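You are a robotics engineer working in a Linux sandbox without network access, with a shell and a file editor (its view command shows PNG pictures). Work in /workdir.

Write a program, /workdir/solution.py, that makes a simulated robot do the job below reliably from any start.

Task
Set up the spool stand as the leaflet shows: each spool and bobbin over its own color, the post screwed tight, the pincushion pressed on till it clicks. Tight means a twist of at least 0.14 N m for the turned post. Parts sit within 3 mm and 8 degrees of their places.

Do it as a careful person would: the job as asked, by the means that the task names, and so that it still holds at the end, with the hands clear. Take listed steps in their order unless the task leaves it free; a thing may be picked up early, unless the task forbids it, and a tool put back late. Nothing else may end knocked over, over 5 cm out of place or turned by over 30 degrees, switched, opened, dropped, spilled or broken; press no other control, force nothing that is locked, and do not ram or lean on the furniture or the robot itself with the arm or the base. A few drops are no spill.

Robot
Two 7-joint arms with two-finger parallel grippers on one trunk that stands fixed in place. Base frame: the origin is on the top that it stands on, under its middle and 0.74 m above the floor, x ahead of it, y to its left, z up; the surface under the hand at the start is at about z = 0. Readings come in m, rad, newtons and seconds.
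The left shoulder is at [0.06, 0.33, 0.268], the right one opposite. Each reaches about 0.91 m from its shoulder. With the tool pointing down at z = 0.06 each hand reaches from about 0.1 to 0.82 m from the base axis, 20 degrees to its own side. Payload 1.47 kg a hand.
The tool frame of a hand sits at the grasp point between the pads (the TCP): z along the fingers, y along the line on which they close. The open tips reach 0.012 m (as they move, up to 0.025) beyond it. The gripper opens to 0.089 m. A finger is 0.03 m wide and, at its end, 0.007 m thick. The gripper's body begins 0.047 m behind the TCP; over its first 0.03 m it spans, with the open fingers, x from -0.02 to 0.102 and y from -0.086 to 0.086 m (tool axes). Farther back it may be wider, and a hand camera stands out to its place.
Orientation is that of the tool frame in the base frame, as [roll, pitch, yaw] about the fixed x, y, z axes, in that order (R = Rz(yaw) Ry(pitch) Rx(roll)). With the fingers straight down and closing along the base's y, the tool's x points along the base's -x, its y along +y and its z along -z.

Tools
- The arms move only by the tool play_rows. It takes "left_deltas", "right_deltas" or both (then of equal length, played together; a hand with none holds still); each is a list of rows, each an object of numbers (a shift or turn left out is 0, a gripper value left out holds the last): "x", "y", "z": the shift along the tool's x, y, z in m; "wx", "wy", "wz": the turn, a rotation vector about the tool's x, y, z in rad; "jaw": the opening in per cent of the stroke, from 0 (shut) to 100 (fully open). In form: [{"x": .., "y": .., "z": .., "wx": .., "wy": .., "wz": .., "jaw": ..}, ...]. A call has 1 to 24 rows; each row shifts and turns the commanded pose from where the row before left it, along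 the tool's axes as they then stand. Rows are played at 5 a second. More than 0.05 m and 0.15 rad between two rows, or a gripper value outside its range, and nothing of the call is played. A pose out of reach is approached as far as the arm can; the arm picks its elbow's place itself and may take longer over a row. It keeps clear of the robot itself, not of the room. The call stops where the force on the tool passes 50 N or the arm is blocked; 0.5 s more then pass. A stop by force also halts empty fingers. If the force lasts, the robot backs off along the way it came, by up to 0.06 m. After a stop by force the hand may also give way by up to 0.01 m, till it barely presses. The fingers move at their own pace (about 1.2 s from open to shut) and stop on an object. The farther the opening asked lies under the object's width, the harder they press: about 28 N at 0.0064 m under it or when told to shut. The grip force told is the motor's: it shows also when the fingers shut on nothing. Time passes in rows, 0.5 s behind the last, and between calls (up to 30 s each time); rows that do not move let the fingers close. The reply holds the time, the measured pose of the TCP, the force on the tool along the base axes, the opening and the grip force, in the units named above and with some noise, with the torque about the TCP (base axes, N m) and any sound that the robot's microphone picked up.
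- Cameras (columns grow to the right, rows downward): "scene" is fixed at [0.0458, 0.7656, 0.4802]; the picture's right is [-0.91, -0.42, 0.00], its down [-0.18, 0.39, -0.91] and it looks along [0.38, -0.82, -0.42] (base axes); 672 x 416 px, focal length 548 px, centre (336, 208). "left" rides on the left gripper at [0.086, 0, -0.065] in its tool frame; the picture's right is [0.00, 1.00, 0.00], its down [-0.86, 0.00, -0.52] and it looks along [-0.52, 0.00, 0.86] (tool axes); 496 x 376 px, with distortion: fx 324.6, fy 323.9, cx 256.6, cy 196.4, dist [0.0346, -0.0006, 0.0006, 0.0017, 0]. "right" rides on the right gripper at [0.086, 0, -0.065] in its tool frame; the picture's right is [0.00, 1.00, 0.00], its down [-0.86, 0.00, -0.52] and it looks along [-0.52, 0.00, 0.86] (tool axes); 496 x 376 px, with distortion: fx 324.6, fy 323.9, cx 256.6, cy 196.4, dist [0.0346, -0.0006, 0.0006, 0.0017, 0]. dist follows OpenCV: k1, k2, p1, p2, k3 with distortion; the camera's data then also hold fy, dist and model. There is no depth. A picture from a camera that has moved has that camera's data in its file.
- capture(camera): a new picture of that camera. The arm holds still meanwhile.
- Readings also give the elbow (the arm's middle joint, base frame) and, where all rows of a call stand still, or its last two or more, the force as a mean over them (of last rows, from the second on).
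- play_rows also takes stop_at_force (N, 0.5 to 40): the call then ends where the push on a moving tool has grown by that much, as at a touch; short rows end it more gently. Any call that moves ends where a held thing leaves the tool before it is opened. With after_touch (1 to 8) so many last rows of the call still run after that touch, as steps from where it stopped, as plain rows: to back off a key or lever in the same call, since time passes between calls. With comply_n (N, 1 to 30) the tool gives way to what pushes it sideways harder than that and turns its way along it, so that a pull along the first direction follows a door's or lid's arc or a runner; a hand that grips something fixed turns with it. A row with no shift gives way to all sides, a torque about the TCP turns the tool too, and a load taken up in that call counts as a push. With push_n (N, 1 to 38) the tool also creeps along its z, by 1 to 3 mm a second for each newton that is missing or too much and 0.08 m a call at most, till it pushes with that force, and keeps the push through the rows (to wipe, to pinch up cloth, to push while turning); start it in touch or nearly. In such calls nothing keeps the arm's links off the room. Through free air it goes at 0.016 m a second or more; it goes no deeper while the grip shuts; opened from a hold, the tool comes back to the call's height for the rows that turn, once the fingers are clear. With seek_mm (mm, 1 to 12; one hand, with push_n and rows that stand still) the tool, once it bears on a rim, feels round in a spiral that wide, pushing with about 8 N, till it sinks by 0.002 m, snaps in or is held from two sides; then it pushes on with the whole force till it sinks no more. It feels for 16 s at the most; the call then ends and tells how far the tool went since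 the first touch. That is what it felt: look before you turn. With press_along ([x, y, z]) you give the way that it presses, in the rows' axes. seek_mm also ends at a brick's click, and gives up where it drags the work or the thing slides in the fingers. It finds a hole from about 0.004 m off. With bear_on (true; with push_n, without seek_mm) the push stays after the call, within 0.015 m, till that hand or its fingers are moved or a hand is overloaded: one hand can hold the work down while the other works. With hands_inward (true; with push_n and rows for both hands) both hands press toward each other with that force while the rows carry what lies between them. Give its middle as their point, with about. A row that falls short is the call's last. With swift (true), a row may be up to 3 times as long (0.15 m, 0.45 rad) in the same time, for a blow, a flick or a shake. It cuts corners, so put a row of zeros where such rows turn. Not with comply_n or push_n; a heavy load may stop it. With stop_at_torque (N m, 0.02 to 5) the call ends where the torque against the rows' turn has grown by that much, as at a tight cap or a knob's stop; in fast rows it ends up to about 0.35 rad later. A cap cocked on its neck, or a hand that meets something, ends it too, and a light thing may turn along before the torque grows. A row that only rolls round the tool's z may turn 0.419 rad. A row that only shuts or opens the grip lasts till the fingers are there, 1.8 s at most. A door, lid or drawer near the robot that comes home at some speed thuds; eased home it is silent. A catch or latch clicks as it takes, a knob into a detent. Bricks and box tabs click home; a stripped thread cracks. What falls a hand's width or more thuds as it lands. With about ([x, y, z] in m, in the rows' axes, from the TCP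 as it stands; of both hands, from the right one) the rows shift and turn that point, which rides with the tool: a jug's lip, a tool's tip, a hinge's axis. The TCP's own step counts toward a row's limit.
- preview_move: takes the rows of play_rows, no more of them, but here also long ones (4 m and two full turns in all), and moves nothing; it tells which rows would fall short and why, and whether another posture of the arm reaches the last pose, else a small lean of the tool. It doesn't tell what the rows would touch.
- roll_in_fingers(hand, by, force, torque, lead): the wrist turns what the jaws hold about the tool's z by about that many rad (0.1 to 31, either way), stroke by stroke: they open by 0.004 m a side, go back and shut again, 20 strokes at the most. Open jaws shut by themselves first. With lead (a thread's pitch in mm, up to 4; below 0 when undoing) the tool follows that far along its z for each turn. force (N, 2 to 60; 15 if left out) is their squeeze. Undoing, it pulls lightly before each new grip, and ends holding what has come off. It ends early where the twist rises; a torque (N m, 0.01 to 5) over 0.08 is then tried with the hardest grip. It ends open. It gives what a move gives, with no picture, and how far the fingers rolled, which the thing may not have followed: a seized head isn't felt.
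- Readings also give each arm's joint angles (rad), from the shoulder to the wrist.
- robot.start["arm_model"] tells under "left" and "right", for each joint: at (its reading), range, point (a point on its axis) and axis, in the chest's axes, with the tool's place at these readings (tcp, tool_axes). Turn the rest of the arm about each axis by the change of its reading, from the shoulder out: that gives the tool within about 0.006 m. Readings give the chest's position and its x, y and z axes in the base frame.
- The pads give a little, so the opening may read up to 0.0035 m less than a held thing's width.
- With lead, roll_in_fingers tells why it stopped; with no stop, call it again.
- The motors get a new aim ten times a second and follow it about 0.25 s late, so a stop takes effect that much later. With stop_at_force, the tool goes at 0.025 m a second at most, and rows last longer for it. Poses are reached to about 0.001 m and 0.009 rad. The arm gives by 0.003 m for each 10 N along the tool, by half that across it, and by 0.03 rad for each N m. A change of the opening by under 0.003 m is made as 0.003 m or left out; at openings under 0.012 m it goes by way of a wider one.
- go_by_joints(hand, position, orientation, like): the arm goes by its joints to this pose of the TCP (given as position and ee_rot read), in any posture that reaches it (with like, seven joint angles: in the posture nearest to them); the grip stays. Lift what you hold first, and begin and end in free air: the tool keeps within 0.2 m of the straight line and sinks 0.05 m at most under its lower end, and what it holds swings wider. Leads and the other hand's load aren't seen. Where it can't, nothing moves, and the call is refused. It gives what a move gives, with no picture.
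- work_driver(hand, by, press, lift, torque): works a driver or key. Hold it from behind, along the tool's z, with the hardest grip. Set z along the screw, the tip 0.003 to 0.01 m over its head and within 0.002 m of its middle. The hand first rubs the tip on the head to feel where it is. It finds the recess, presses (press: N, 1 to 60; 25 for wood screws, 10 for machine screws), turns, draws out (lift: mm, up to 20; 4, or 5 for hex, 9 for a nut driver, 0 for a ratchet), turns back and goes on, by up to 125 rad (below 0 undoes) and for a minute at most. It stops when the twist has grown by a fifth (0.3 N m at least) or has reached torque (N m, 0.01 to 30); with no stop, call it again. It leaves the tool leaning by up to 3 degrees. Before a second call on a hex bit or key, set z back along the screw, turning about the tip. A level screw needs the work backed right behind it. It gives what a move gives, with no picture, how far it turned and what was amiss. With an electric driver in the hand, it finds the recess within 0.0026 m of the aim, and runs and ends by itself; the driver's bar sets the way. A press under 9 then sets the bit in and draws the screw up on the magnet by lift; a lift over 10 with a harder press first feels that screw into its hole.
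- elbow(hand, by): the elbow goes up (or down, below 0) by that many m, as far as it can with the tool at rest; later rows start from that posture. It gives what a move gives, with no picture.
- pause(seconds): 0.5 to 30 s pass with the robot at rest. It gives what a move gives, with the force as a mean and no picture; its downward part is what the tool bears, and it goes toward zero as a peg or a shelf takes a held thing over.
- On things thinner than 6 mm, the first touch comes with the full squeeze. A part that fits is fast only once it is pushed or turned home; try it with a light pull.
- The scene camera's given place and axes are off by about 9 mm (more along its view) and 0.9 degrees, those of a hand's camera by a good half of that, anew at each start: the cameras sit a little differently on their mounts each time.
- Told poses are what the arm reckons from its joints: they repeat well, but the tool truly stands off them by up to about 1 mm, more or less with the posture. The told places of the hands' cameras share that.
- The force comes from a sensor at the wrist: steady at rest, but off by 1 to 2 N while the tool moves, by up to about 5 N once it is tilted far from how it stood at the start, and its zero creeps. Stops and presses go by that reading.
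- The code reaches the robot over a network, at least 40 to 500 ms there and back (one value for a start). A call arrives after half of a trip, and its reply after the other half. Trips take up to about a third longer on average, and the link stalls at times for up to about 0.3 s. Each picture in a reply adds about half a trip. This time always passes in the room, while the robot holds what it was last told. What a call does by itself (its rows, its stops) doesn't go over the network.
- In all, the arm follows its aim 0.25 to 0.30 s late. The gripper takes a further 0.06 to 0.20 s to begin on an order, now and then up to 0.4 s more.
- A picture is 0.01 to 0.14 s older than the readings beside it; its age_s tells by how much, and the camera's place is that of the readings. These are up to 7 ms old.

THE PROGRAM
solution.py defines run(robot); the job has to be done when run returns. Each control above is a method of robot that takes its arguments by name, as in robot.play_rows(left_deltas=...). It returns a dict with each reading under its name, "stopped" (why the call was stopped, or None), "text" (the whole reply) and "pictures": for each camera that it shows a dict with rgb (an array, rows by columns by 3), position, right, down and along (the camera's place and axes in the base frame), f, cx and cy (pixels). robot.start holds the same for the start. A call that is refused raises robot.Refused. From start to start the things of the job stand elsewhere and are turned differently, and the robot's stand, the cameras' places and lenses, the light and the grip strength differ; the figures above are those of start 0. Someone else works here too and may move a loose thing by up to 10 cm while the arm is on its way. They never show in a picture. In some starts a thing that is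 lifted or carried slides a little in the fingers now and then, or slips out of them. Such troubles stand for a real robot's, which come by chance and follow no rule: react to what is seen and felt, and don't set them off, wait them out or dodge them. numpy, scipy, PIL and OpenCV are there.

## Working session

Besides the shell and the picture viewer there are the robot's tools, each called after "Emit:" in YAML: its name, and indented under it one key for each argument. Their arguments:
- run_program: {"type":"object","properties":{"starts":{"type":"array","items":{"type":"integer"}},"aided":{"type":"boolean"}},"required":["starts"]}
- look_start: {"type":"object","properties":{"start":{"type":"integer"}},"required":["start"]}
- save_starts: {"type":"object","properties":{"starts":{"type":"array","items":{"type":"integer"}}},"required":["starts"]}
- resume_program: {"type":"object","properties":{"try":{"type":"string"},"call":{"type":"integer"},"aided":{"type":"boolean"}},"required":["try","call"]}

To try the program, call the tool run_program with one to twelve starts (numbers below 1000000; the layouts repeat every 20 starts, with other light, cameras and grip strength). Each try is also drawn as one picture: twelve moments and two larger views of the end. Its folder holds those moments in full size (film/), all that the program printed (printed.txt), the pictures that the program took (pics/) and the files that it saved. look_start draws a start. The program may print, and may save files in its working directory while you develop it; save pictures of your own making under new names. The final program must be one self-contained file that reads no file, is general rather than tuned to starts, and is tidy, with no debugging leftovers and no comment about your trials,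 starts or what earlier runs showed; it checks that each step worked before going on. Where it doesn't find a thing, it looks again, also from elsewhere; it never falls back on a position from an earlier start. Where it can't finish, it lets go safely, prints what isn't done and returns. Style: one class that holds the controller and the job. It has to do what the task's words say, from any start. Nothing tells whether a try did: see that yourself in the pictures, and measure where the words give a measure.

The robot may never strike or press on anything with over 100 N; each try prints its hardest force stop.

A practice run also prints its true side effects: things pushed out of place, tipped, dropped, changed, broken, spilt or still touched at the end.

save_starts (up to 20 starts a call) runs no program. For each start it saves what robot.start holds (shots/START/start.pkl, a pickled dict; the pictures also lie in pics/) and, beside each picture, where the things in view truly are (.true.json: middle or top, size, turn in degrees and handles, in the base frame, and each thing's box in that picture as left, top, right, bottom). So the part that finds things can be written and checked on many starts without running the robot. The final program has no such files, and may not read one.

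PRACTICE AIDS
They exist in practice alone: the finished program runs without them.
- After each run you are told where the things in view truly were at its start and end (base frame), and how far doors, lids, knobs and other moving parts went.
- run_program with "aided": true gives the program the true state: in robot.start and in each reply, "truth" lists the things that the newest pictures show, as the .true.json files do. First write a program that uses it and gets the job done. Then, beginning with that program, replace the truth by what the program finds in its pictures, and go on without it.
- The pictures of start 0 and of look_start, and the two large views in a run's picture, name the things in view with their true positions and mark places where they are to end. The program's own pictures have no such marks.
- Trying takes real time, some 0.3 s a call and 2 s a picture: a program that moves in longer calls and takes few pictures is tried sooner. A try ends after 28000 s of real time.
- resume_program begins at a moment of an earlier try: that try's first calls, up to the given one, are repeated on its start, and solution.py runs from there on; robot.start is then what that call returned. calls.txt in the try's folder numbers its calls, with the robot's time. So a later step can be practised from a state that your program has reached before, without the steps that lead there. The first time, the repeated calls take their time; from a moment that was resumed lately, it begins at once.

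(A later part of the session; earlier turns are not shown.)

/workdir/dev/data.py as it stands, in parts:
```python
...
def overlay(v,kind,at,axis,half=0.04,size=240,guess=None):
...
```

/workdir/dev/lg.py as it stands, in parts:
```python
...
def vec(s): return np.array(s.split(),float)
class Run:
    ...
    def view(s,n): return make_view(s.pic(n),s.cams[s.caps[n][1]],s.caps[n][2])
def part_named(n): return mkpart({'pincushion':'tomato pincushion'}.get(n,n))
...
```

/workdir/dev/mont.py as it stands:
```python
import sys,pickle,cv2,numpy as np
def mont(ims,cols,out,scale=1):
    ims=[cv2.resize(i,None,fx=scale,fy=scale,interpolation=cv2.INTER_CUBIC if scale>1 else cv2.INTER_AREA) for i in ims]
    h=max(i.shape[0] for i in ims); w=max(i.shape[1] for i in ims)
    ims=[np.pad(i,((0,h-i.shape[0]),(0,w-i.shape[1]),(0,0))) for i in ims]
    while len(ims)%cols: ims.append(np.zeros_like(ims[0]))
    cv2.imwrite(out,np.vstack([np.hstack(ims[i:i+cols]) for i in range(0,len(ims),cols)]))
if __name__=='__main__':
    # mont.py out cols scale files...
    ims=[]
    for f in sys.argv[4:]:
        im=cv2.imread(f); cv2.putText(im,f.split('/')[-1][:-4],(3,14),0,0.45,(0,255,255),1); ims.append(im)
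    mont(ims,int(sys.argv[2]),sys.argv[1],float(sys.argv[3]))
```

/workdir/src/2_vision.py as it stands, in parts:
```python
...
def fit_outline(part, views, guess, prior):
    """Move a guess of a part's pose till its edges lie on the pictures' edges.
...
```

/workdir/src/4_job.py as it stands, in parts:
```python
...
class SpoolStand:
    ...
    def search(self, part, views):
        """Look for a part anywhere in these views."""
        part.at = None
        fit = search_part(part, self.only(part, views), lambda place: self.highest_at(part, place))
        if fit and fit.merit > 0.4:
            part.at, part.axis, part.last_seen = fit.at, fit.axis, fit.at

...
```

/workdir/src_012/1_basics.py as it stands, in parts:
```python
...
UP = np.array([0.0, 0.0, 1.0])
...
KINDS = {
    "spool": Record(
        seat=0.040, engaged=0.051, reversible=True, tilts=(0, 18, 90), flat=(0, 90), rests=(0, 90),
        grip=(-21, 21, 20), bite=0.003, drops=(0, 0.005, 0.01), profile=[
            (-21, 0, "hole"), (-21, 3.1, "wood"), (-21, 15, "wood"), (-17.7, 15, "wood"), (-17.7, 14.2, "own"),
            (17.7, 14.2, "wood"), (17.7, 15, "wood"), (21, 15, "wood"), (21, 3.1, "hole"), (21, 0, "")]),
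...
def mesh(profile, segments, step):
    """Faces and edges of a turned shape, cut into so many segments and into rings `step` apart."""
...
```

```bash
cd /workdir && sed -n 400,760p src/4_job.py; cat dev/hooks.py
```

```text
        things = [solid((0, 0, -1), (2, 2, 1), margin=FLOOR_ROOM), *ROOM_AND_MAST]
        if self.base is None or self.leaflet is None:
            return things + [solid((0.5, 0, 0), (0.35, 0.6, 0.13), margin=FLOOR_ROOM)]
        things.append(self.leaflet_solid())
        things += [solid(board.at, (*np.divide(board.size, 2) + 0.001, BOARD_TOP), turn(board.yaw * UP), FLOOR_ROOM)
                   for board in self.boards]
        things.append(solid(self.base.at, (BASE_RADIUS + 0.001, PAD_TOP), margin=FLOOR_ROOM))
        things.append(solid(self.base.at, (0.003, STUD_TOP), margin=0.002))
        things += [solid(pad * [1, 1, 0], (0.0022, PIN_TOP), margin=0.003) for pad in pad_places(self.base)]
        return things + [part_solid(part, FLOOR_ROOM if part.done and part.kind == "spool" else 0.002)
                         for part in self.parts if part is not but and part.at is not None]

    def highest_at(self, part, place):
        """How high the underside of a part may lie at this place."""
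        if np.linalg.norm((place - self.base.at)[:2]) > BASE_RADIUS + 0.01:
            return BOARD_TOP
        return KINDS[part.kind].seat - KINDS[part.kind].half + 0.012

    def nearer_hand(self, place):
        return "left" if place[1] > self.base.at[1] else "right"

    @staticmethod
    def other(hand):
        return HANDS[1 - HANDS.index(hand)]

    # ---- Seeing

    def survey(self):
        """Look the table over with both hands, calibrate their cameras on the base, and find all things."""
        views = {}
        for hand, side in zip(HANDS, (1, -1)):
            self.park(self.other(hand))
            pictures = []
            for x, y, yaw, elevation in ((0.28, 0.16, 90, 60), (0.39, 0.14, 180, 56), (0.29, 0.33, 270, 62)):
                yaws = side * np.radians(yaw + np.array([0, -15, 15, -30, 30, -50, 50]))
                self.go_to_view(hand, np.array([x, side * y - 0.03, 0]), 0.41, yaws, np.full(7, np.radians(elevation)),
                                np.arange(7.0))
                pictures.append(self.robot.capture(camera=hand)["pictures"][hand])
            self.cameras[hand].white = white_of(pictures)
            views[hand] = [make_view(picture, self.cameras[hand], self.opening(hand)) for picture in pictures]
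        everything = views["left"] + views["right"]
        self.boards, self.leaflet = find_furniture(everything)
        self.base = self.likeliest_base(everything)
        if self.base is None:
            self.find_base("right")
        for hand in reversed(HANDS):
            self.calibrate(hand, views[hand])
        self.boards, self.leaflet = find_furniture(everything)
        for part in sorted(self.parts, key=lambda part: -KINDS[part.kind].radius * KINDS[part.kind].half):
            self.search(part, everything)

    def likeliest_base(self, views):
        seen = [base for base in (spot_base(without(view, [leaflet_face(self.leaflet)])) for view in views) if base]
        return max(seen, key=lambda base: sum(np.linalg.norm(base.at - other.at) < 0.03 for other in seen), default=None)

    def find_base(self, hand):
        """Look for the base from farther off: round its last place, then across the table."""
        places = [np.array([0.32, y, 0.0]) for y in (-0.05, 0.15, -0.25)]
        views = []
        for place in ([] if self.base is None else [self.base.at] * 2) + places:
            views.append(self.look_at(hand, place, [view.yaw for view in views[-1:]], 0.33, 1.1))
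            if self.base is None:
                self.base = self.likeliest_base(views[-1:])
                if self.base:
                    return
            elif self.track_base(views[-1], Record(**{**vars(self.base), "at": place}), 0.14).sure:
                return
        raise RuntimeError("the base wasn't found")

    def check_base(self, view):
        """Update the base's place from a view. Tells False if the view shows that it is no longer there."""
        fit = self.track_base(view, self.base, 0.0)
        if fit.seen > 0.15 and fit.matched < 0.75:
            fit = self.track_base(view, self.base, 0.015, fit.matched)
        return fit.seen < 0.2 or fit.matched > 0.4

    def track_base(self, view, guess, spread, to_beat=0.0):
        """Fit the base to a view, within `spread` of a guess, and take its place over if the fit is sure."""
        seated = [part for part in self.parts if part.done]
        loose = [surface(part) for part in self.parts if part.at is not None and not part.done]
        view = without(view, loose + self.held_outline())
        if spread:
            guess = match_base(without(view, [leaflet_face(self.leaflet)]), guess, seated, spread)
        for _ in range(2):
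            guess = fit_base(without(view, [surface(part, seat_on(guess, part), UP) for part in seated]), guess)
        guess.sure = guess.seen > 0.18 and guess.matched > max(0.55, to_beat)
        if guess.sure:
            self.base = guess
            for part in seated:
                part.at = self.seat(part)
        guess.matched = max(guess.matched, to_beat)
        return guess

    def calibrate(self, hand, far_views):
        """Find how this hand's camera truly sits, from views of the base all over its picture."""
        camera, views = self.cameras[hand], []
        shots = ((0.2, 1.1, (0.06, -0.02)), (0.22, 0.8, (-0.07, -0.02)), (0.17, 1.4, (0, -0.01)),
                 (0.24, 1.0, (0.09, -0.05)), (0.2, 1.2, (-0.06, -0.02)))
        for _ in range(2):
            for reach, elevation, aside in shots:
                views.append(self.look_at(hand, self.base.at + PAD_TOP * UP, [view.yaw for view in views[-4:]],
                                          reach, elevation, aside))
                self.base = self.likeliest_base(views[-1:]) or self.base
            self.base, good = calibrate(far_views + views, camera)
            for view in far_views + views:
                place_view(view, camera)
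            if good:
                return
        raise RuntimeError(f"the {hand} camera couldn't be calibrated")

    def held_outline(self):
        if not self.load:
            return []
        at, axes = self.pose(self.load.hand)
        return [surface(self.load.part, at + axes @ self.load.at, axes @ self.load.axis)]

    def only(self, part, views):
        """These views with all else hidden that could be taken for this part or could cover it."""
        things = [(surface(other), other.colour) for other in self.parts if other is not part and other.at is not None]
        things += [(pad, colour) for pad, colour in zip(pad_rims(self.base, 0.001), COLOURS)]
        if part.at is None:
            hidden = [points for points, _ in things] + [leaflet_face(self.leaflet)] + self.held_outline()
            return [without(view, hidden) for view in views]
        alike = [points for points, colour in things if colour == part.colour] + [leaflet_face(self.leaflet)]
        return [without(without(view, alike, [surface(part)]),
                        [points for points, _ in things if in_front(points, part, view)] + self.held_outline())
                for view in views]

    def search(self, part, views):
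        """Look for a part anywhere in these views."""
        part.at = None
        fit = search_part(part, self.only(part, views), lambda place: self.highest_at(part, place))
        if fit and fit.merit > 0.4:
            part.at, part.axis, part.last_seen = fit.at, fit.axis, fit.at

    def review(self, views, but):
        """Notice in these views whether any other loose part has been moved, and where to."""
        for part in self.parts:
            if part is not but and not part.done and part.at is not None:
                if not all(shows(part, view) for view in self.only(part, views)):
                    self.search(part, views)

    def locate(self, part):
        """Measure a part closely from two sides, searching the table if it isn't where it was."""
        sweep = sorted(grid_points((0.15, 0.33, 0.5), (-0.42, -0.15, 0.12, 0.38), (0.0,)),
                       key=lambda place: np.linalg.norm(place - (self.base.at if part.last_seen is None else part.last_seen)))
        sweep = ([] if part.last_seen is None else [part.last_seen * [1, 1, 0]]) + sweep
        while part.at is not None or sweep:
            for _ in range(2):
                if part.at is not None:
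                    views = self.measure(self.nearer_hand(part.at), part)
                    if views:
                        return views
            part.at = None
            if sweep:
                place, views = sweep.pop(0), []
                for _ in range(2):
                    views.append(self.look_at(self.nearer_hand(place), place, [view.yaw for view in views], 0.34, 1.0))
                self.review(views, part)
                self.search(part, views)
        raise RuntimeError("it wasn't found")

    def measure(self, hand, part):
        """Take close views of a part and fit its pose to them. Gives the views, or None if it isn't there."""
        views = []
        for count in (2, 3):
            while len(views) < count:
                views.append(self.look_at(hand, part.at, [view.yaw for view in views], part=part))
            if not self.check_base(views[-1]) and not self.check_base(views[-2]):
                self.find_base(hand)
            self.review(views, part)
            fit = measure_part(part, self.only(part, views), part.at, self.highest_at(part, part.at))
            if fit.merit > 0.45 and fit.share > 0.1 and np.sum((fit.seen > 0.4) & (fit.matched > 0.35)) >= 2:
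                part.at, part.axis, part.last_seen = fit.at, fit.axis, fit.at
                return views
            if fit.share < 0.1:
                break
        self.search(part, views[-2:])
        return None

    def check_hold(self, hand):
        """Look where the held part now sits between the pads. Gives that view."""
        view = self.look(hand)
        if not is_end_hold(self.load.axis):
            fit = fit_held(self.load.part, view, self.load)
            if fit.merit > 0.2:
                self.load.at, self.load.axis = fit.at, fit.axis
            else:
                self.set_jaws(hand, 0.0)
        return view

    def look(self, hand):
        picture = self.robot.capture(camera=hand)["pictures"][hand]
        return make_view(picture, self.cameras[hand], self.opening(hand))

    def look_at(self, hand, target, used_yaws, reach=0.19, elevation=0.95, aside=(0, 0), part=None):
        """Take a view of a place from a side that is easy to reach and unlike those used before."""
        yaws, elevations = grid_points(np.arange(24) * np.pi / 12, elevation + np.array([0, 0.2, 0.45]), (0,)).T[:2]
        cost = 3 * (elevations - elevation)
        for used in used_yaws:
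            cost += 3 * np.maximum(1.6 - np.abs(np.angle(np.exp(1j * (yaws - used)))), 0) ** 2
        if part:
            ways = np.cos(elevations)[:, None] * heading(yaws) + np.sin(elevations)[:, None] * UP
            sight = np.pad(target + ways[:, None] * np.arange(0.02, 0.15, 0.01)[:, None], ((0, 0), (0, 0), (0, 1)))
            others = [part_solid(other, 0.0) for other in self.parts if other is not part and other.at is not None]
            cost += 150 * (0.03 - clearance(others, sight))
        self.go_to_view(hand, target, reach, yaws, elevations, cost, aside)
        return self.look(hand)

    def go_to_view(self, hand, target, reach, yaws, elevations, cost, aside=(0, 0)):
        self.park(self.other(hand))
        for farther in (0.0, 0.05, 0.11):
            places, axes = viewpoints(self.cameras[hand], target, reach + farther, yaws, elevations, aside)
            if self.go_to_best(hand, places, axes, cost):
                return
        raise RuntimeError("no place to look from can be reached")

    # ---- Moving

    def pose(self, hand):
        return (np.array(self.state[f"{hand}_position"]),
                Rotation.from_euler("xyz", self.state[f"{hand}_ee_rot"]).as_matrix())

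    def joints(self, hand):
        return np.array(self.state[f"{hand}_joint angles"])

    def opening(self, hand):
        return self.state[f"{hand}_grip_width"]

    def balls(self, hand, opening=None):
        """The hand and what it holds, at the present opening and at the given one."""
        balls = [hand_balls(width) for width in {self.opening(hand), opening} - {None}]
        if self.load and self.load.hand == hand:
            balls.append(held_balls(self.load.part, self.load))
        return np.vstack(balls)

    def travel_solids(self, hand):
        """The surroundings, the other arm as it stands, and a slab as high as a loose part that may have been moved."""
        other = self.other(hand)
        return self.surroundings() + arm_solids(self.arms[other], self.joints(other), 0.0) + [solid((0, 0, 0), (2, 2, 0.055))]

    def park(self, hand):
        if hand not in self.parked:
            yaws = np.arange(12) * np.pi / 6
            places = np.tile([0.33, 0.46 if hand == "left" else -0.5, 0.36], (len(yaws), 1))
            if not self.go_to_best(hand, places, np.array([pointing_down(yaw) for yaw in yaws]), 0 * yaws):
                raise RuntimeError(f"the {hand} arm can't be put out of the way")
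            self.parking[hand] = self.joints(hand)
            self.parked.add(hand)

    def go_to_best(self, hand, places, axes, cost):
        """Go, with open jaws unless they hold something, to the best of these poses. Tells whether one would do."""
        opening = None if self.load and self.load.hand == hand else STROKE
        joints, effort = postures(self.arms[hand], places, axes, self.balls(hand, opening), self.travel_solids(hand),
                                  TRAVEL_ROOM)
        cost = cost + effort + 0.15 * np.abs(joints - self.joints(hand)).max(axis=1)
        for best in np.argsort(cost)[:min(3, np.isfinite(cost).sum())]:
            try:
                self.travel(hand, places[best], axes[best], joints[best], opening)
                return True
            except NoWay:
                continue
        return False

    def travel(self, hand, at, axes, joints, opening=None):
        """Go to a pose in this posture: up, across by the joints, and down again as far as needed."""
        way = find_way(self.arms[hand], self.joints(hand), joints, self.balls(hand, opening), self.travel_solids(hand))
        if way is None:
            raise NoWay("there is no free way for the arm")
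        self.parked.discard(hand)
        lift, stations = way
        if lift:
            self.glide(hand, self.aims[hand][0] + lift * UP)
        if opening and abs(opening - self.opening(hand)) > 0.002:
            self.set_jaws(hand, opening)
        for posture in stations:
            self.swing(hand, posture)
        if np.linalg.norm(self.aims[hand][0] - at) > 0.002:
            self.glide(hand, at, axes)

    def swing(self, hand, posture):
        """Turn all joints evenly to a posture. Where the robot won't, lead the tool along the same way."""
        start = self.joints(hand)
        steps = np.linspace(0, 1, 2 + int(np.abs(posture - start).sum() / 0.08))[1:, None]
        places, frames, _, _ = forward(self.arms[hand], start + steps * (posture - start))
        try:
            self.act(hand, self.robot.go_by_joints(hand=hand, position=places[-1].tolist(), like=posture.tolist(),
                                                   orientation=Rotation.from_matrix(frames[-1]).as_euler("xyz").tolist()))
        except self.robot.Refused:
            return self.follow(hand, places, frames)
        if self.state["stopped"]:
            raise RuntimeError(f"the arm was stopped on its way: {self.state['stopped']}")
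        self.aims[hand] = places[-1], frames[-1]

    def glide(self, hand, at, axes=None, step=0.02, **options):
        """Move the tool in a straight line."""
        start, start_axes = self.aims[hand]
        twist = np.zeros(3) if axes is None else Rotation.from_matrix(start_axes.T @ axes).as_rotvec()
        count = int(max(1, np.ceil(np.linalg.norm(at - start) / step), np.ceil(np.linalg.norm(twist) / 0.08)))
        steps = np.arange(1, count + 1)[:, None] / count
        self.follow(hand, start + steps * (at - start), start_axes @ turn(steps * twist), **options)

    def follow(self, hand, places, frames, **options):
        """Move the tool through these poses, one to a row. With options, a stop ends the move; else it is a mishap."""
        poses = [self.aims[hand], *zip(places, frames)]
        rows = [dict(zip(("x", "y", "z", "wx", "wy", "wz"),
                         np.append((end - at) @ axes, Rotation.from_matrix(axes.T @ end_axes).as_rotvec()).tolist()))
                for (at, axes), (end, end_axes) in zip(poses, poses[1:])]
        for first in range(0, len(rows), 24):
            self.play(hand, rows[first:first + 24], **options)
            if self.state["stopped"] and options:
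                return
            if self.state["stopped"]:
                raise RuntimeError(f"the arm was stopped: {self.state['stopped']}")
            if "out of reach" in self.state["text"]:
                raise NoWay("the arm fell short")
        if np.linalg.norm(self.pose(hand)[0] - places[-1]) < 0.002:
            self.aims[hand] = poses[-1]

    def push(self, hand, force, rows, **options):
        """Press straight down with this force for so many rows, then take back what the arm gave under it."""
        down = -self.aims[hand][1][2]
        self.play(hand, [{}] * rows, push_n=force, press_along=down.tolist(), **options)
        if not self.state["stopped"]:
            ease = GIVE_PER_NEWTON * np.clip(self.state[f"{hand}_contact_force"][2], 0, force + 3)
            self.play(hand, [dict(zip("xyz", (-ease * down).tolist()))])

    def descend(self, hand, at, force):
        """Go gently to a place below, till something is touched. Gives the height that is left."""
        axes = self.aims[hand][1]
        for _ in range(3):
            before = self.pose(hand)[0][2]
            self.glide(hand, at, axes, step=0.002, stop_at_force=force)
            left = self.pose(hand)[0][2] - at[2]
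            if not self.state["stopped"] or left < 0.005 or before - self.pose(hand)[0][2] < 0.003:
                break
        return left

    def set_jaws(self, hand, opening):
        aim = self.aims[hand]
        self.play(hand, [{"jaw": float(np.clip(100 * opening / STROKE, 0, 100))}])
        self.aims[hand] = self.aims[hand] if self.state["stopped"] else aim

    def play(self, hand, rows, **options):
        self.act(hand, self.robot.play_rows(**{f"{hand}_deltas": rows}, **options))

    def act(self, hand, reply):
        """Take in the reply to a move, and make sure that what was held is still there."""
        self.state = reply
        self.aims[hand] = self.pose(hand)
        self.clicked = self.clicked or "snap" in reply["text"] or "click" in reply["text"]
        if self.load and self.opening(self.load.hand) < 0.006:
            self.load.part.last_seen, self.load = self.pose(self.load.hand)[0] * [1, 1, 0], None
            raise RuntimeError("it has slipped out of the fingers")


def run(robot):
    SpoolStand(robot).run()


# ======== DEV HOOKS ========
import pickle, time, traceback, functools
np.set_printoptions(suppress=True, linewidth=200)
LOG = open('log.txt', 'w'); TRUE = {}; TAPE = []; DEPTH = [0]; CTL = []
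def log(*a): print(' ' * DEPTH[0] + ' '.join(str(x) for x in a), file=LOG, flush=True)
def mm(v): return np.round(np.asarray(v, float) * 1e3, 1)
def tname(p): return {'post': 'turned post', 'cushion': 'tomato pincushion', 'spool': p.colour + ' quilting spool', 'bobbin': p.name}[p.kind]
def tilt_of(p, a): return np.degrees(np.arccos(np.clip(abs(a[2]) if KINDS[p.kind].reversible else a[2], -1, 1)))
def versus(p, at, axis):
    t = TRUE.get(tname(p))
    s = f'{p.name} at {mm(at)} tilt {tilt_of(p, axis):.0f} az {np.degrees(np.arctan2(axis[1], axis[0])):.0f}'
    return s + (f" | ERR {mm(at - t['centre'])} true tilt {t['tilt']} (#{t['n']})" if t else '')
class Proxy:
    def __init__(s, r):
        s.r, s.start, s.Refused, s.n = r, r.start, r.Refused, 0; s.note(r.start)
    def note(s, rep):
        for t in rep.get('truth') or []:
            o = TRUE.get(t['name'])
            if o and np.linalg.norm(np.subtract(o['centre'], t['centre'])) > 0.003 and not (CTL and CTL[0].load and tname(CTL[0].load.part) == t['name']):
                log(f"** {t['name']} moved {o['centre']} (#{o['n']}) -> {t['centre']} tilt {t['tilt']}")
            TRUE[t['name']] = {**t, 'n': s.n}
    def __getattr__(s, name):
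        def call(**k):
            s.n += 1
            try: rep = getattr(s.r, name)(**k)
            except s.Refused as e:
                log(f'#{s.n} {name} REFUSED {e}', k); raise
            h = k.get('hand') or k.get('camera') or ('left' if 'left_deltas' in k else 'right' if 'right_deltas' in k else None)
            if name == 'capture': log(f'#{s.n} capture {h}'); s.note(rep)
            elif h:
                rows = k.get(h + '_deltas', []); o = {a: (np.round(b, 2).tolist() if a == 'press_along' else b) for a, b in k.items() if a not in (h + '_deltas', 'hand', 'position', 'orientation', 'like')}
                extra = [l for l in rep['text'].split('\n') if any(w in l for w in ('heard', 'rolled', 'went since', 'short'))]
                log(f"#{s.n} t{rep['time']:.0f} {name[:4]} {h[0]} {len(rows) or ''} {o or ''} p{mm(rep[h + '_position'])} w{rep[h + '_grip_width'] * 1e3:.1f} F{np.round(rep[h + '_contact_force'], 1)} q{np.round(rep[h + '_joint angles'], 2)}", rep['stopped'] or '', extra or '',
                    'POSTURE OFF' if 'like' in k and np.abs(np.subtract(k['like'], rep[h + '_joint angles'])).max() > 0.2 else '')
            else: log(f"#{s.n} {name} torque", rep['left_torque'], rep['right_torque'])
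            return rep
        return call
def wrap(name, after=None):
    f = getattr(SpoolStand, name)
    @functools.wraps(f)
    def g(self, *a, **k):
        log('>', name, *[getattr(x, 'name', x) for x in a if isinstance(x, str) or hasattr(x, 'name')]); DEPTH[0] += 1; t = time.process_time()
        try:
            r = f(self, *a, **k)
            if after: after(self, r, *a, **k)
            return r
        except Exception as e:
            if not getattr(e, 'told', 0): log('!!', name, repr(e)); e.told = 1
            raise
        finally:
            DEPTH[0] -= 1
    setattr(SpoolStand, name, g)
def a_plan(s, p, part, rests):
    ac = lambda x: np.degrees(np.arccos(np.clip(x, -1, 1)))
    log('NONE' if p is None else p.hand + ' cost %.1f+%.1f lean %2.0f->%2.0f open %.0f hold %s %s drop %.0f %s' % (p.grasp.cost, p.placing.cost, ac(-p.grasp.axes[2, 2]), ac(-p.placing.axes[2, 2]), p.grasp.opening * 1e3, mm(p.grasp.hold.at), np.round(p.grasp.hold.axis, 2), p.placing.drop * 1e3, 'seat' if p.placing.goal.on_stand else 'rest %s %.0f' % (mm(p.placing.goal.at), np.degrees(p.placing.goal.tilt))))
def a_part(s, r, *a):
    p = next(x for x in a if hasattr(x, 'kind')); log(versus(p, p.at, p.axis) if p.at is not None else f'{p.name} NOT FOUND')
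def a_hold(s, r, *a):
    if s.load:
        at, ax = s.pose(s.load.hand); log('held', mm(s.load.at), np.round(s.load.axis, 3), versus(s.load.part, at + ax @ s.load.at, ax @ s.load.axis))
def a_base(s, r, *a):
    t = TRUE.get('spool stand base'); log('base', r, mm(s.base.at), '%.2f' % np.degrees(s.base.yaw), t and mm(s.base.at - t['centre'])[:2], *(np.round(s.cameras[x].error * 1e3, 1) for x in a if isinstance(x, str)))
def a_survey(s, r):
    for b, n in zip(s.boards + [s.leaflet], ('quilting thread board', 'pincushion board', 'spool stand leaflet')):
        t = TRUE.get(n); log(n, mm(b.at), '%.0f %.2f' % (np.degrees(b.yaw), b.score), t and (t['centre'], t['yaw']))
for n, f in dict(survey=a_survey, install=None, plan=a_plan, grip=a_hold, set_down=None, mount=None, thread_on=None, screw_tight=None, press_on=None, press_from_above=None, release=None, confirm=None,
                 inspect=None, recover=None, withdraw=None, calibrate=a_base, check_base=a_base, find_base=a_base, search=a_part, measure=a_part, check_hold=a_hold, sits=lambda s, r, *a: log(r), holds_twist=lambda s, r, *a: log(r)).items():
    if hasattr(SpoolStand, n): wrap(n, f)
def spy(name, fmt):
    f = globals()[name]
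    def g(*a, **k):
        r = f(*a, **k)
        if sys._getframe(1).f_locals.get('self') is not None or name == 'settle' and sys._getframe(2).f_code.co_name == 'measure': log(name, fmt(r))
        return r
    globals()[name] = g
import sys
FIT = lambda r: r and f'{mm(r.at)} {np.round(r.axis, 2)} merit {r.merit:.2f} share {r.share:.2f} seen {np.round(r.seen, 2)} matched {np.round(r.matched, 2)}'
for n in ('fit_outline', 'measure_part', 'fit_held', 'search_part'): spy(n, FIT)
spy('fit_base', lambda r: f'{mm(r.at)} seen {r.seen:.2f} matched {r.matched:.2f}')
def run(robot):
    try:
        CTL.append(SpoolStand(Proxy(robot))); CTL[0].run()
    except Exception:
        traceback.print_exc(file=sys.stdout); log(traceback.format_exc())
    log('cpu %.0f' % time.process_time())
```

```bash
cd /workdir && cat dev/o1.py; cat dev/lg.py; ls runs | head -50; head -c 1500 v/truth.txt
```

```text
exec(open('dev/lg.py').read())
ims=[]
for r,ns,z in (('40',[65,67],0.0575),('41',[65,67],0.0495),('44',[72,74],0.0575)):
    R=Run('runs/012_start'+r); V=[R.view(n) for n in ns]; p=part_named('post')
    m=[l for l in R.lines if 'measure_part' in l][1]; at=vec(re.search(r'\[([^\]]*)\]',m).group(1))/1e3; at[2]=z
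    f=fit_outline(p,V,Record(at=at,axis=UP),lambda a,x:np.append(x[:2]/0.0005,(a[2]-z)/0.00001))
    g=fit_outline(p,V,Record(at=at,axis=UP),lambda a,x:x[:2]/0.0005); print(np.round(f.at*1e3,1),f.merit,np.round(g.at*1e3,1),g.merit)
    ims.append(overlay(V[0],'post',f.at,UP,half=0.05,size=700)[:,150:550])
cv2.imwrite('v/a.png',np.hstack(ims))
exec(open('dev/data.py').read())
import re,json
from PIL import Image
def vec(s): return np.array(s.split(),float)
class Run:
    def __init__(s,r):
        s.r=r; s.lines=open(r+'/log.txt').read().split('\n'); files=sorted(f for f in glob.glob(r+'/pics/*.png') if not os.path.basename(f).startswith('000'))
        files.sort(key=lambda f:int(os.path.basename(f).split('_')[0]))
        s.caps={}; W={h:STROKE for h in HANDS}; s.err={}; s.holds=[]; cal=None; held=None
        for i,l in enumerate(s.lines):
            m=re.search(r'#(\d+) t\d+ (\w+) (\w) .* w([\d.]+) F',l)
            if m: W[{'l':'left','r':'right'}[m.group(3)]]=float(m.group(4))/1e3
            m=re.search(r'#(\d+) capture (\w+)',l)
            if m: last=int(m.group(1)); s.caps[last]=(files[len(s.caps)],m.group(2),W[m.group(2)])
            m=re.search(r'> calibrate (\w+)',l)
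            if m: cal=m.group(1)
            if cal and l.strip().startswith('base None'): s.err[cal]=vec(l[l.rindex('[')+1:-1])/1e3; cal=None
            m=re.search(r'held \[([^\]]*)\] \[([^\]]*)\] (.*) at \[([^\]]*)\].*ERR \[([^\]]*)\] true tilt (\d+) \(#(\d+)',l)
            if m and 'fit_held' not in l:
                new=Record(at=vec(m.group(1))/1e3,axis=unit(vec(m.group(2))),name=m.group(3),true=(vec(m.group(4))-vec(m.group(5)))/1e3,tilt=int(m.group(6)),n=last,fresh=int(m.group(7))==last)
                if 'fit_held' in s.lines[i-1]: new.prior=held; s.holds.append(new)
                else: held=new
        s.cams={h:Record(told_at=CAMERA_AT,told_axes=CAMERA_AXES,error=s.err.get(h,np.zeros(6)),white=white_of([s.pic(n) for n in [n for n in s.caps if s.caps[n][1]==h][:3]])) for h in HANDS}
    def pic(s,n):
        f=s.caps[n][0]; p={k:np.array(v) if isinstance(v,list) else v for k,v in json.load(open(f[:-4]+'.json')).items()}; p['rgb']=np.array(Image.open(f).convert('RGB')); return p
    def view(s,n): return make_view(s.pic(n),s.cams[s.caps[n][1]],s.caps[n][2])
def part_named(n): return mkpart({'pincushion':'tomato pincushion'}.get(n,n))
def draw(v,kind,poses):
    im=bgr(v,0.6); im=(im*(0.7+0.3*v.clear[...,None])).astype(np.uint8)
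    for (a,b),col in zip(poses,((255,0,255),(0,255,0),(255,255,0))):
        p,_=contour(kind,v,a,b)
        for u in project(v,a+p@frame_about(b).T): cv2.circle(im,tuple(np.round(u).astype(int).tolist()),0,col,-1)
    return im
002_start0
003_start0
004_start0
005_start0
006_start0
007_start0
008_start0
009_start24
009_start28
010_start22
010_start25
010_start26
010_start29
010_start30
010_start31
010_start33
010_start36
010_start38
011_start0
011_start21
011_start24
012_start40
012_start41
012_start42
012_start43
012_start44
012_start45
012_start46
012_start47
012_start48
012_start49
012_start50
012_start51
== 0 [0.3832, 0.3042, 0.289] [0.4561, -0.0786, 0.2727] [0.0458 0.7656 0.4802]
   spool stand base       0.361 -0.016 0.041 | 0.142 0.142 0.081 | -109 0
   red quilting spool     0.215 0.131 0.015 | 0.03 0.03 0.042 | 87 90
   red bobbin             0.416 0.281 0.011 | 0.02 0.02 0.012 | -82 36
   yellow quilting spool  0.335 0.244 0.029 | 0.03 0.03 0.042 | 100 0
   yellow bobbin          0.256 0.289 0.014 | 0.02 0.02 0.012 | 84 0
   blue quilting spool    0.44 0.216 0.015 | 0.03 0.03 0.042 | 95 90
   blue bobbin            0.244 0.199 0.011 | 0.02 0.02 0.012 | 105 35
   turned post            0.374 -0.225 0.02 | 0.028 0.027 0.099 | 114 94
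   tomato pincushion      0.288 -0.229 0.032 | 0.052 0.052 0.048 | -105 0
   spool stand leaflet    0.602 0.014 0.133 | 0.42 0.193 0.265 | -96 0
   quilting thread board  0.33 0.21 0.004 | 0.22 0.16 0.008 | -90 0
   pincushion board       0.32 -0.218 0.004 | 0.16 0.16 0.008 | -84 0
== 1 [0.3502, 0.1756, 0.3294] [0.4314, -0.168, 0.2679] [-0.0801 -0.1607  0.9907]
   spool stand base       0.29 -0.11 0.041 | 0.142 0.142 0.081 | -90 0
   red quilting spool     0.17 0.03 0.015 | 0.03 0.03 0.042 | -88 90
   red bobbin             0.213 0.13 0.014 | 0.02 0.02 0.012 | -38 0
   yellow quilting spool  0.302 0.135 0.029 | 0.03 0.03 0.042 | 131 0
   yellow bobbin          0.228 0.068 0.014 | 0.02 0.02 0.012 | -112 0
   blue quilting spool    0.256 0.011 0.029 | 0.03 0.03 0.042 | 119 0
   blue bobbin            0.356 0.234 0.01 | 0.02 0.02 0.012 | -23 90
 
```

```bash
cd /workdir && cat dev/data.py && python dev/o1.py
```

```text
import pickle,glob,sys,os,time
sys.path.insert(0,'dev')
from mont import mont
for f in sorted(glob.glob('src/*.py')): exec(compile(open(f).read(),f,'exec'))
RUNS=sorted(glob.glob('runs/009_*')+glob.glob('runs/010_*'))
def shots(r): return pickle.load(open(r+'/shots.pkl','rb'))
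def meta(r): return pickle.load(open(r+'/meta.pkl','rb'))
def truth(layout):
    import json
    T={}
    for c in ('scene','left','right'):
        for t in json.load(open(f'shots/{layout}/pics/000_{c}.true.json'))['things']: T[t['name']]=t
    return T
np.set_printoptions(suppress=True,linewidth=170)
CAMERA_AT = np.array([0.0858, 0.0, -0.0651])
CAMERA_AXES = Rotation.from_matrix(np.array([[0.0, -0.8563, -0.5165], [1.0, 0.0, 0.0], [0.0, -0.5165, 0.8563]])).as_matrix()
def load(r,errors=None):
    S=shots(r); cams={}
    for h in HANDS:
        cams[h]=Record(told_at=CAMERA_AT,told_axes=CAMERA_AXES,error=np.zeros(6) if errors is None else errors[h],white=white_of([s['pic'] for s in S if s['cam']==h and s['tag']=='survey']))
    V=[]
    for s in S:
        v=make_view(s['pic'],cams[s['cam']],s['state'][s['cam']+'_grip_width']); v.hand=s['cam']; v.tag=s['tag']; v.truth=s['truth']; V.append(v)
    return V,cams
PAL=dict(red=(0,0,255),yellow=(0,255,255),blue=(255,80,0),green=(0,200,0),brown=(200,0,200),wood=(90,130,160),white=(255,255,255),black=(60,60,60))
def paint(v):
    im=sum(v.shade[k][...,None]*np.array(c) for k,c in PAL.items())
    return np.clip(im*(0.4+0.6*v.clear[...,None]),0,255).astype(np.uint8)
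def bgr(v,g=0.75): return (255*np.clip(v.rgb[:,:,::-1]/255,0,1)**g).astype(np.uint8).copy()
def mkpart(n):
    k='post' if 'post' in n else 'cushion' if 'tomato' in n else 'bobbin' if 'bobbin' in n else 'spool'
    return Record(at=None,axis=UP,name=n,kind=k,colour={'post':'brown','cushion':'red'}.get(k,n.split()[0]))
PARTS=['tomato pincushion','turned post']+[c+' quilting spool' for c in COLOURS]+[c+' bobbin' for c in COLOURS]
def overlay(v,kind,at,axis,half=0.04,size=240,guess=None):
    c=project(v,at); R=half*v.lens[0,0]/((at-v.at)@v.axes[:,2]); k=size/2/R
    M=np.array([[k,0,size/2-k*c[0]],[0,k,size/2-k*c[1]]]); im=cv2.warpAffine(bgr(v,0.6),M,(size,size),flags=cv2.INTER_CUBIC)
    hid=cv2.warpAffine(v.clear,M,(size,size)); im=(im*(0.6+0.4*hid[...,None])).astype(np.uint8)
    for (a,b,col) in ([(guess.at,guess.axis,(255,0,255))] if guess else [])+[(at,axis,(0,255,0))]:
        p,_=contour(kind,v,a,b)
        for u in project(v,a+p@frame_about(b).T): cv2.circle(im,tuple(np.round(M[:,:2]@u+M[:,2]).astype(int).tolist()),0,col,-1)
    return im
[ 366.8 -167.    57.5] 0.6415289223026617 [ 366.9 -167.3   56.4] 0.6959245641411189
[ 344.5 -192.7   49.5] 0.6965494830977669 [ 344.3 -192.5   48.2] 0.7564401407738138
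[ 332.9 -142.9   57.5] 0.6743559259681313 [ 332.9 -143.1   56. ] 0.747620752645202
```

View /workdir/v/a.png

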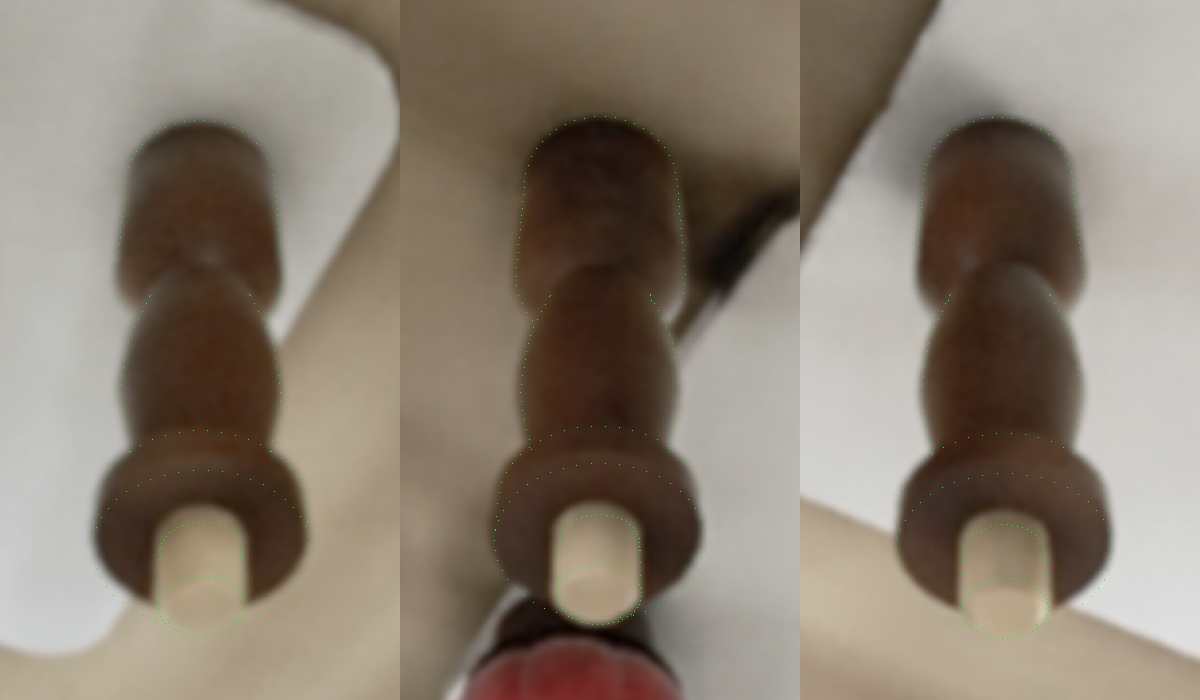

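```bash
cd /workdir && cat > dev/o2.py <<'E'
exec(open('dev/lg.py').read())
D=[]
for r,ns,z in (('40',[65,67],0.0575),('41',[65,67],0.0495),('44',[72,74],0.0575)):
    R=Run('runs/012_start'+r); V=[R.view(n) for n in ns]
    m=[l for l in R.lines if 'measure_part' in l][1]; at=vec(re.search(r'\[([^\]]*)\]',m).group(1))/1e3; at[2]=z
    D.append((V,at,z))
p=part_named('post'); sh=KINDS['post']
def setp(q):
    top,bot,neck,rt,rc,tz=q
    sh.profile=[(-49.5, 0, "hole"), (-49.5, 3.2, "own"), (-49.5, 13, "own"), (-19, 13, "own"), (-10.8, 7.8, "own"),
            (1, 10.4, "own"), (11, 10.9, "own"), (neck, 7.8, "own"), (bot, rc, "own"), (top, rc, "own"),
            (top, rt, "wood"), (tz, rt, "wood"), (tz, 0, "")]
    sh.z, sh.r = np.array([point[:2] for point in sh.profile]).T / 1e3
    sh.coarse = mesh(sh.profile, 14, sh.radius / 2.4); sh.fine = mesh(sh.profile, 48, 0.0025)
def score(q):
    setp(q); return np.mean([fit_outline(p,V,Record(at=at,axis=UP),lambda a,x:np.append(x[:2]/0.0005,(a[2]-z)/0.00001)).merit for V,at,z in D])
q=np.array([41,34,29,4.8,12.6,49.5]); best=score(q); print(best)
for it in range(3):
    for k,st in enumerate((0.75,0.75,1,0.2,0.2,0.5)):
        for d in (-2,-1,1,2):
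            n=q.copy(); n[k]+=d*st; s=score(n)
            if s>best+0.002: best,qq=s,n; q=qq
    print(q,best)
setp(q); ims=[]
for V,at,z in D:
    f=fit_outline(p,V,Record(at=at,axis=UP),lambda a,x:np.append(x[:2]/0.0005,(a[2]-z)/0.00001))
    g=fit_outline(p,V,Record(at=at,axis=UP),lambda a,x:x[:2]/0.0005); print(np.round(f.at*1e3,1),f.merit,np.round(g.at*1e3,1),g.merit)
    ims.append(overlay(V[1],'post',f.at,UP,half=0.05,size=700)[:,150:550])
cv2.imwrite('v/a.png',np.hstack(ims))
E
python dev/o2.py
```

```text
0.67081144378952
[38.75 33.25 28.    5.   12.8  48.5 ] 0.850817299984385
[38.75 33.25 27.    5.   12.8  48.5 ] 0.8561082601491905
[38.75 33.25 27.    5.   12.8  48.5 ] 0.8561082601491905
[ 366.9 -167.2   57.5] 0.8286316393010539 [ 366.9 -167.3   57.1] 0.8400954662415205
[ 344.3 -192.5   49.5] 0.8516992057249563 [ 344.3 -192.5   49.6] 0.8437853331497427
[ 332.9 -143.    57.5] 0.8879939354215614 [ 332.9 -143.    57.5] 0.884883286058942
```

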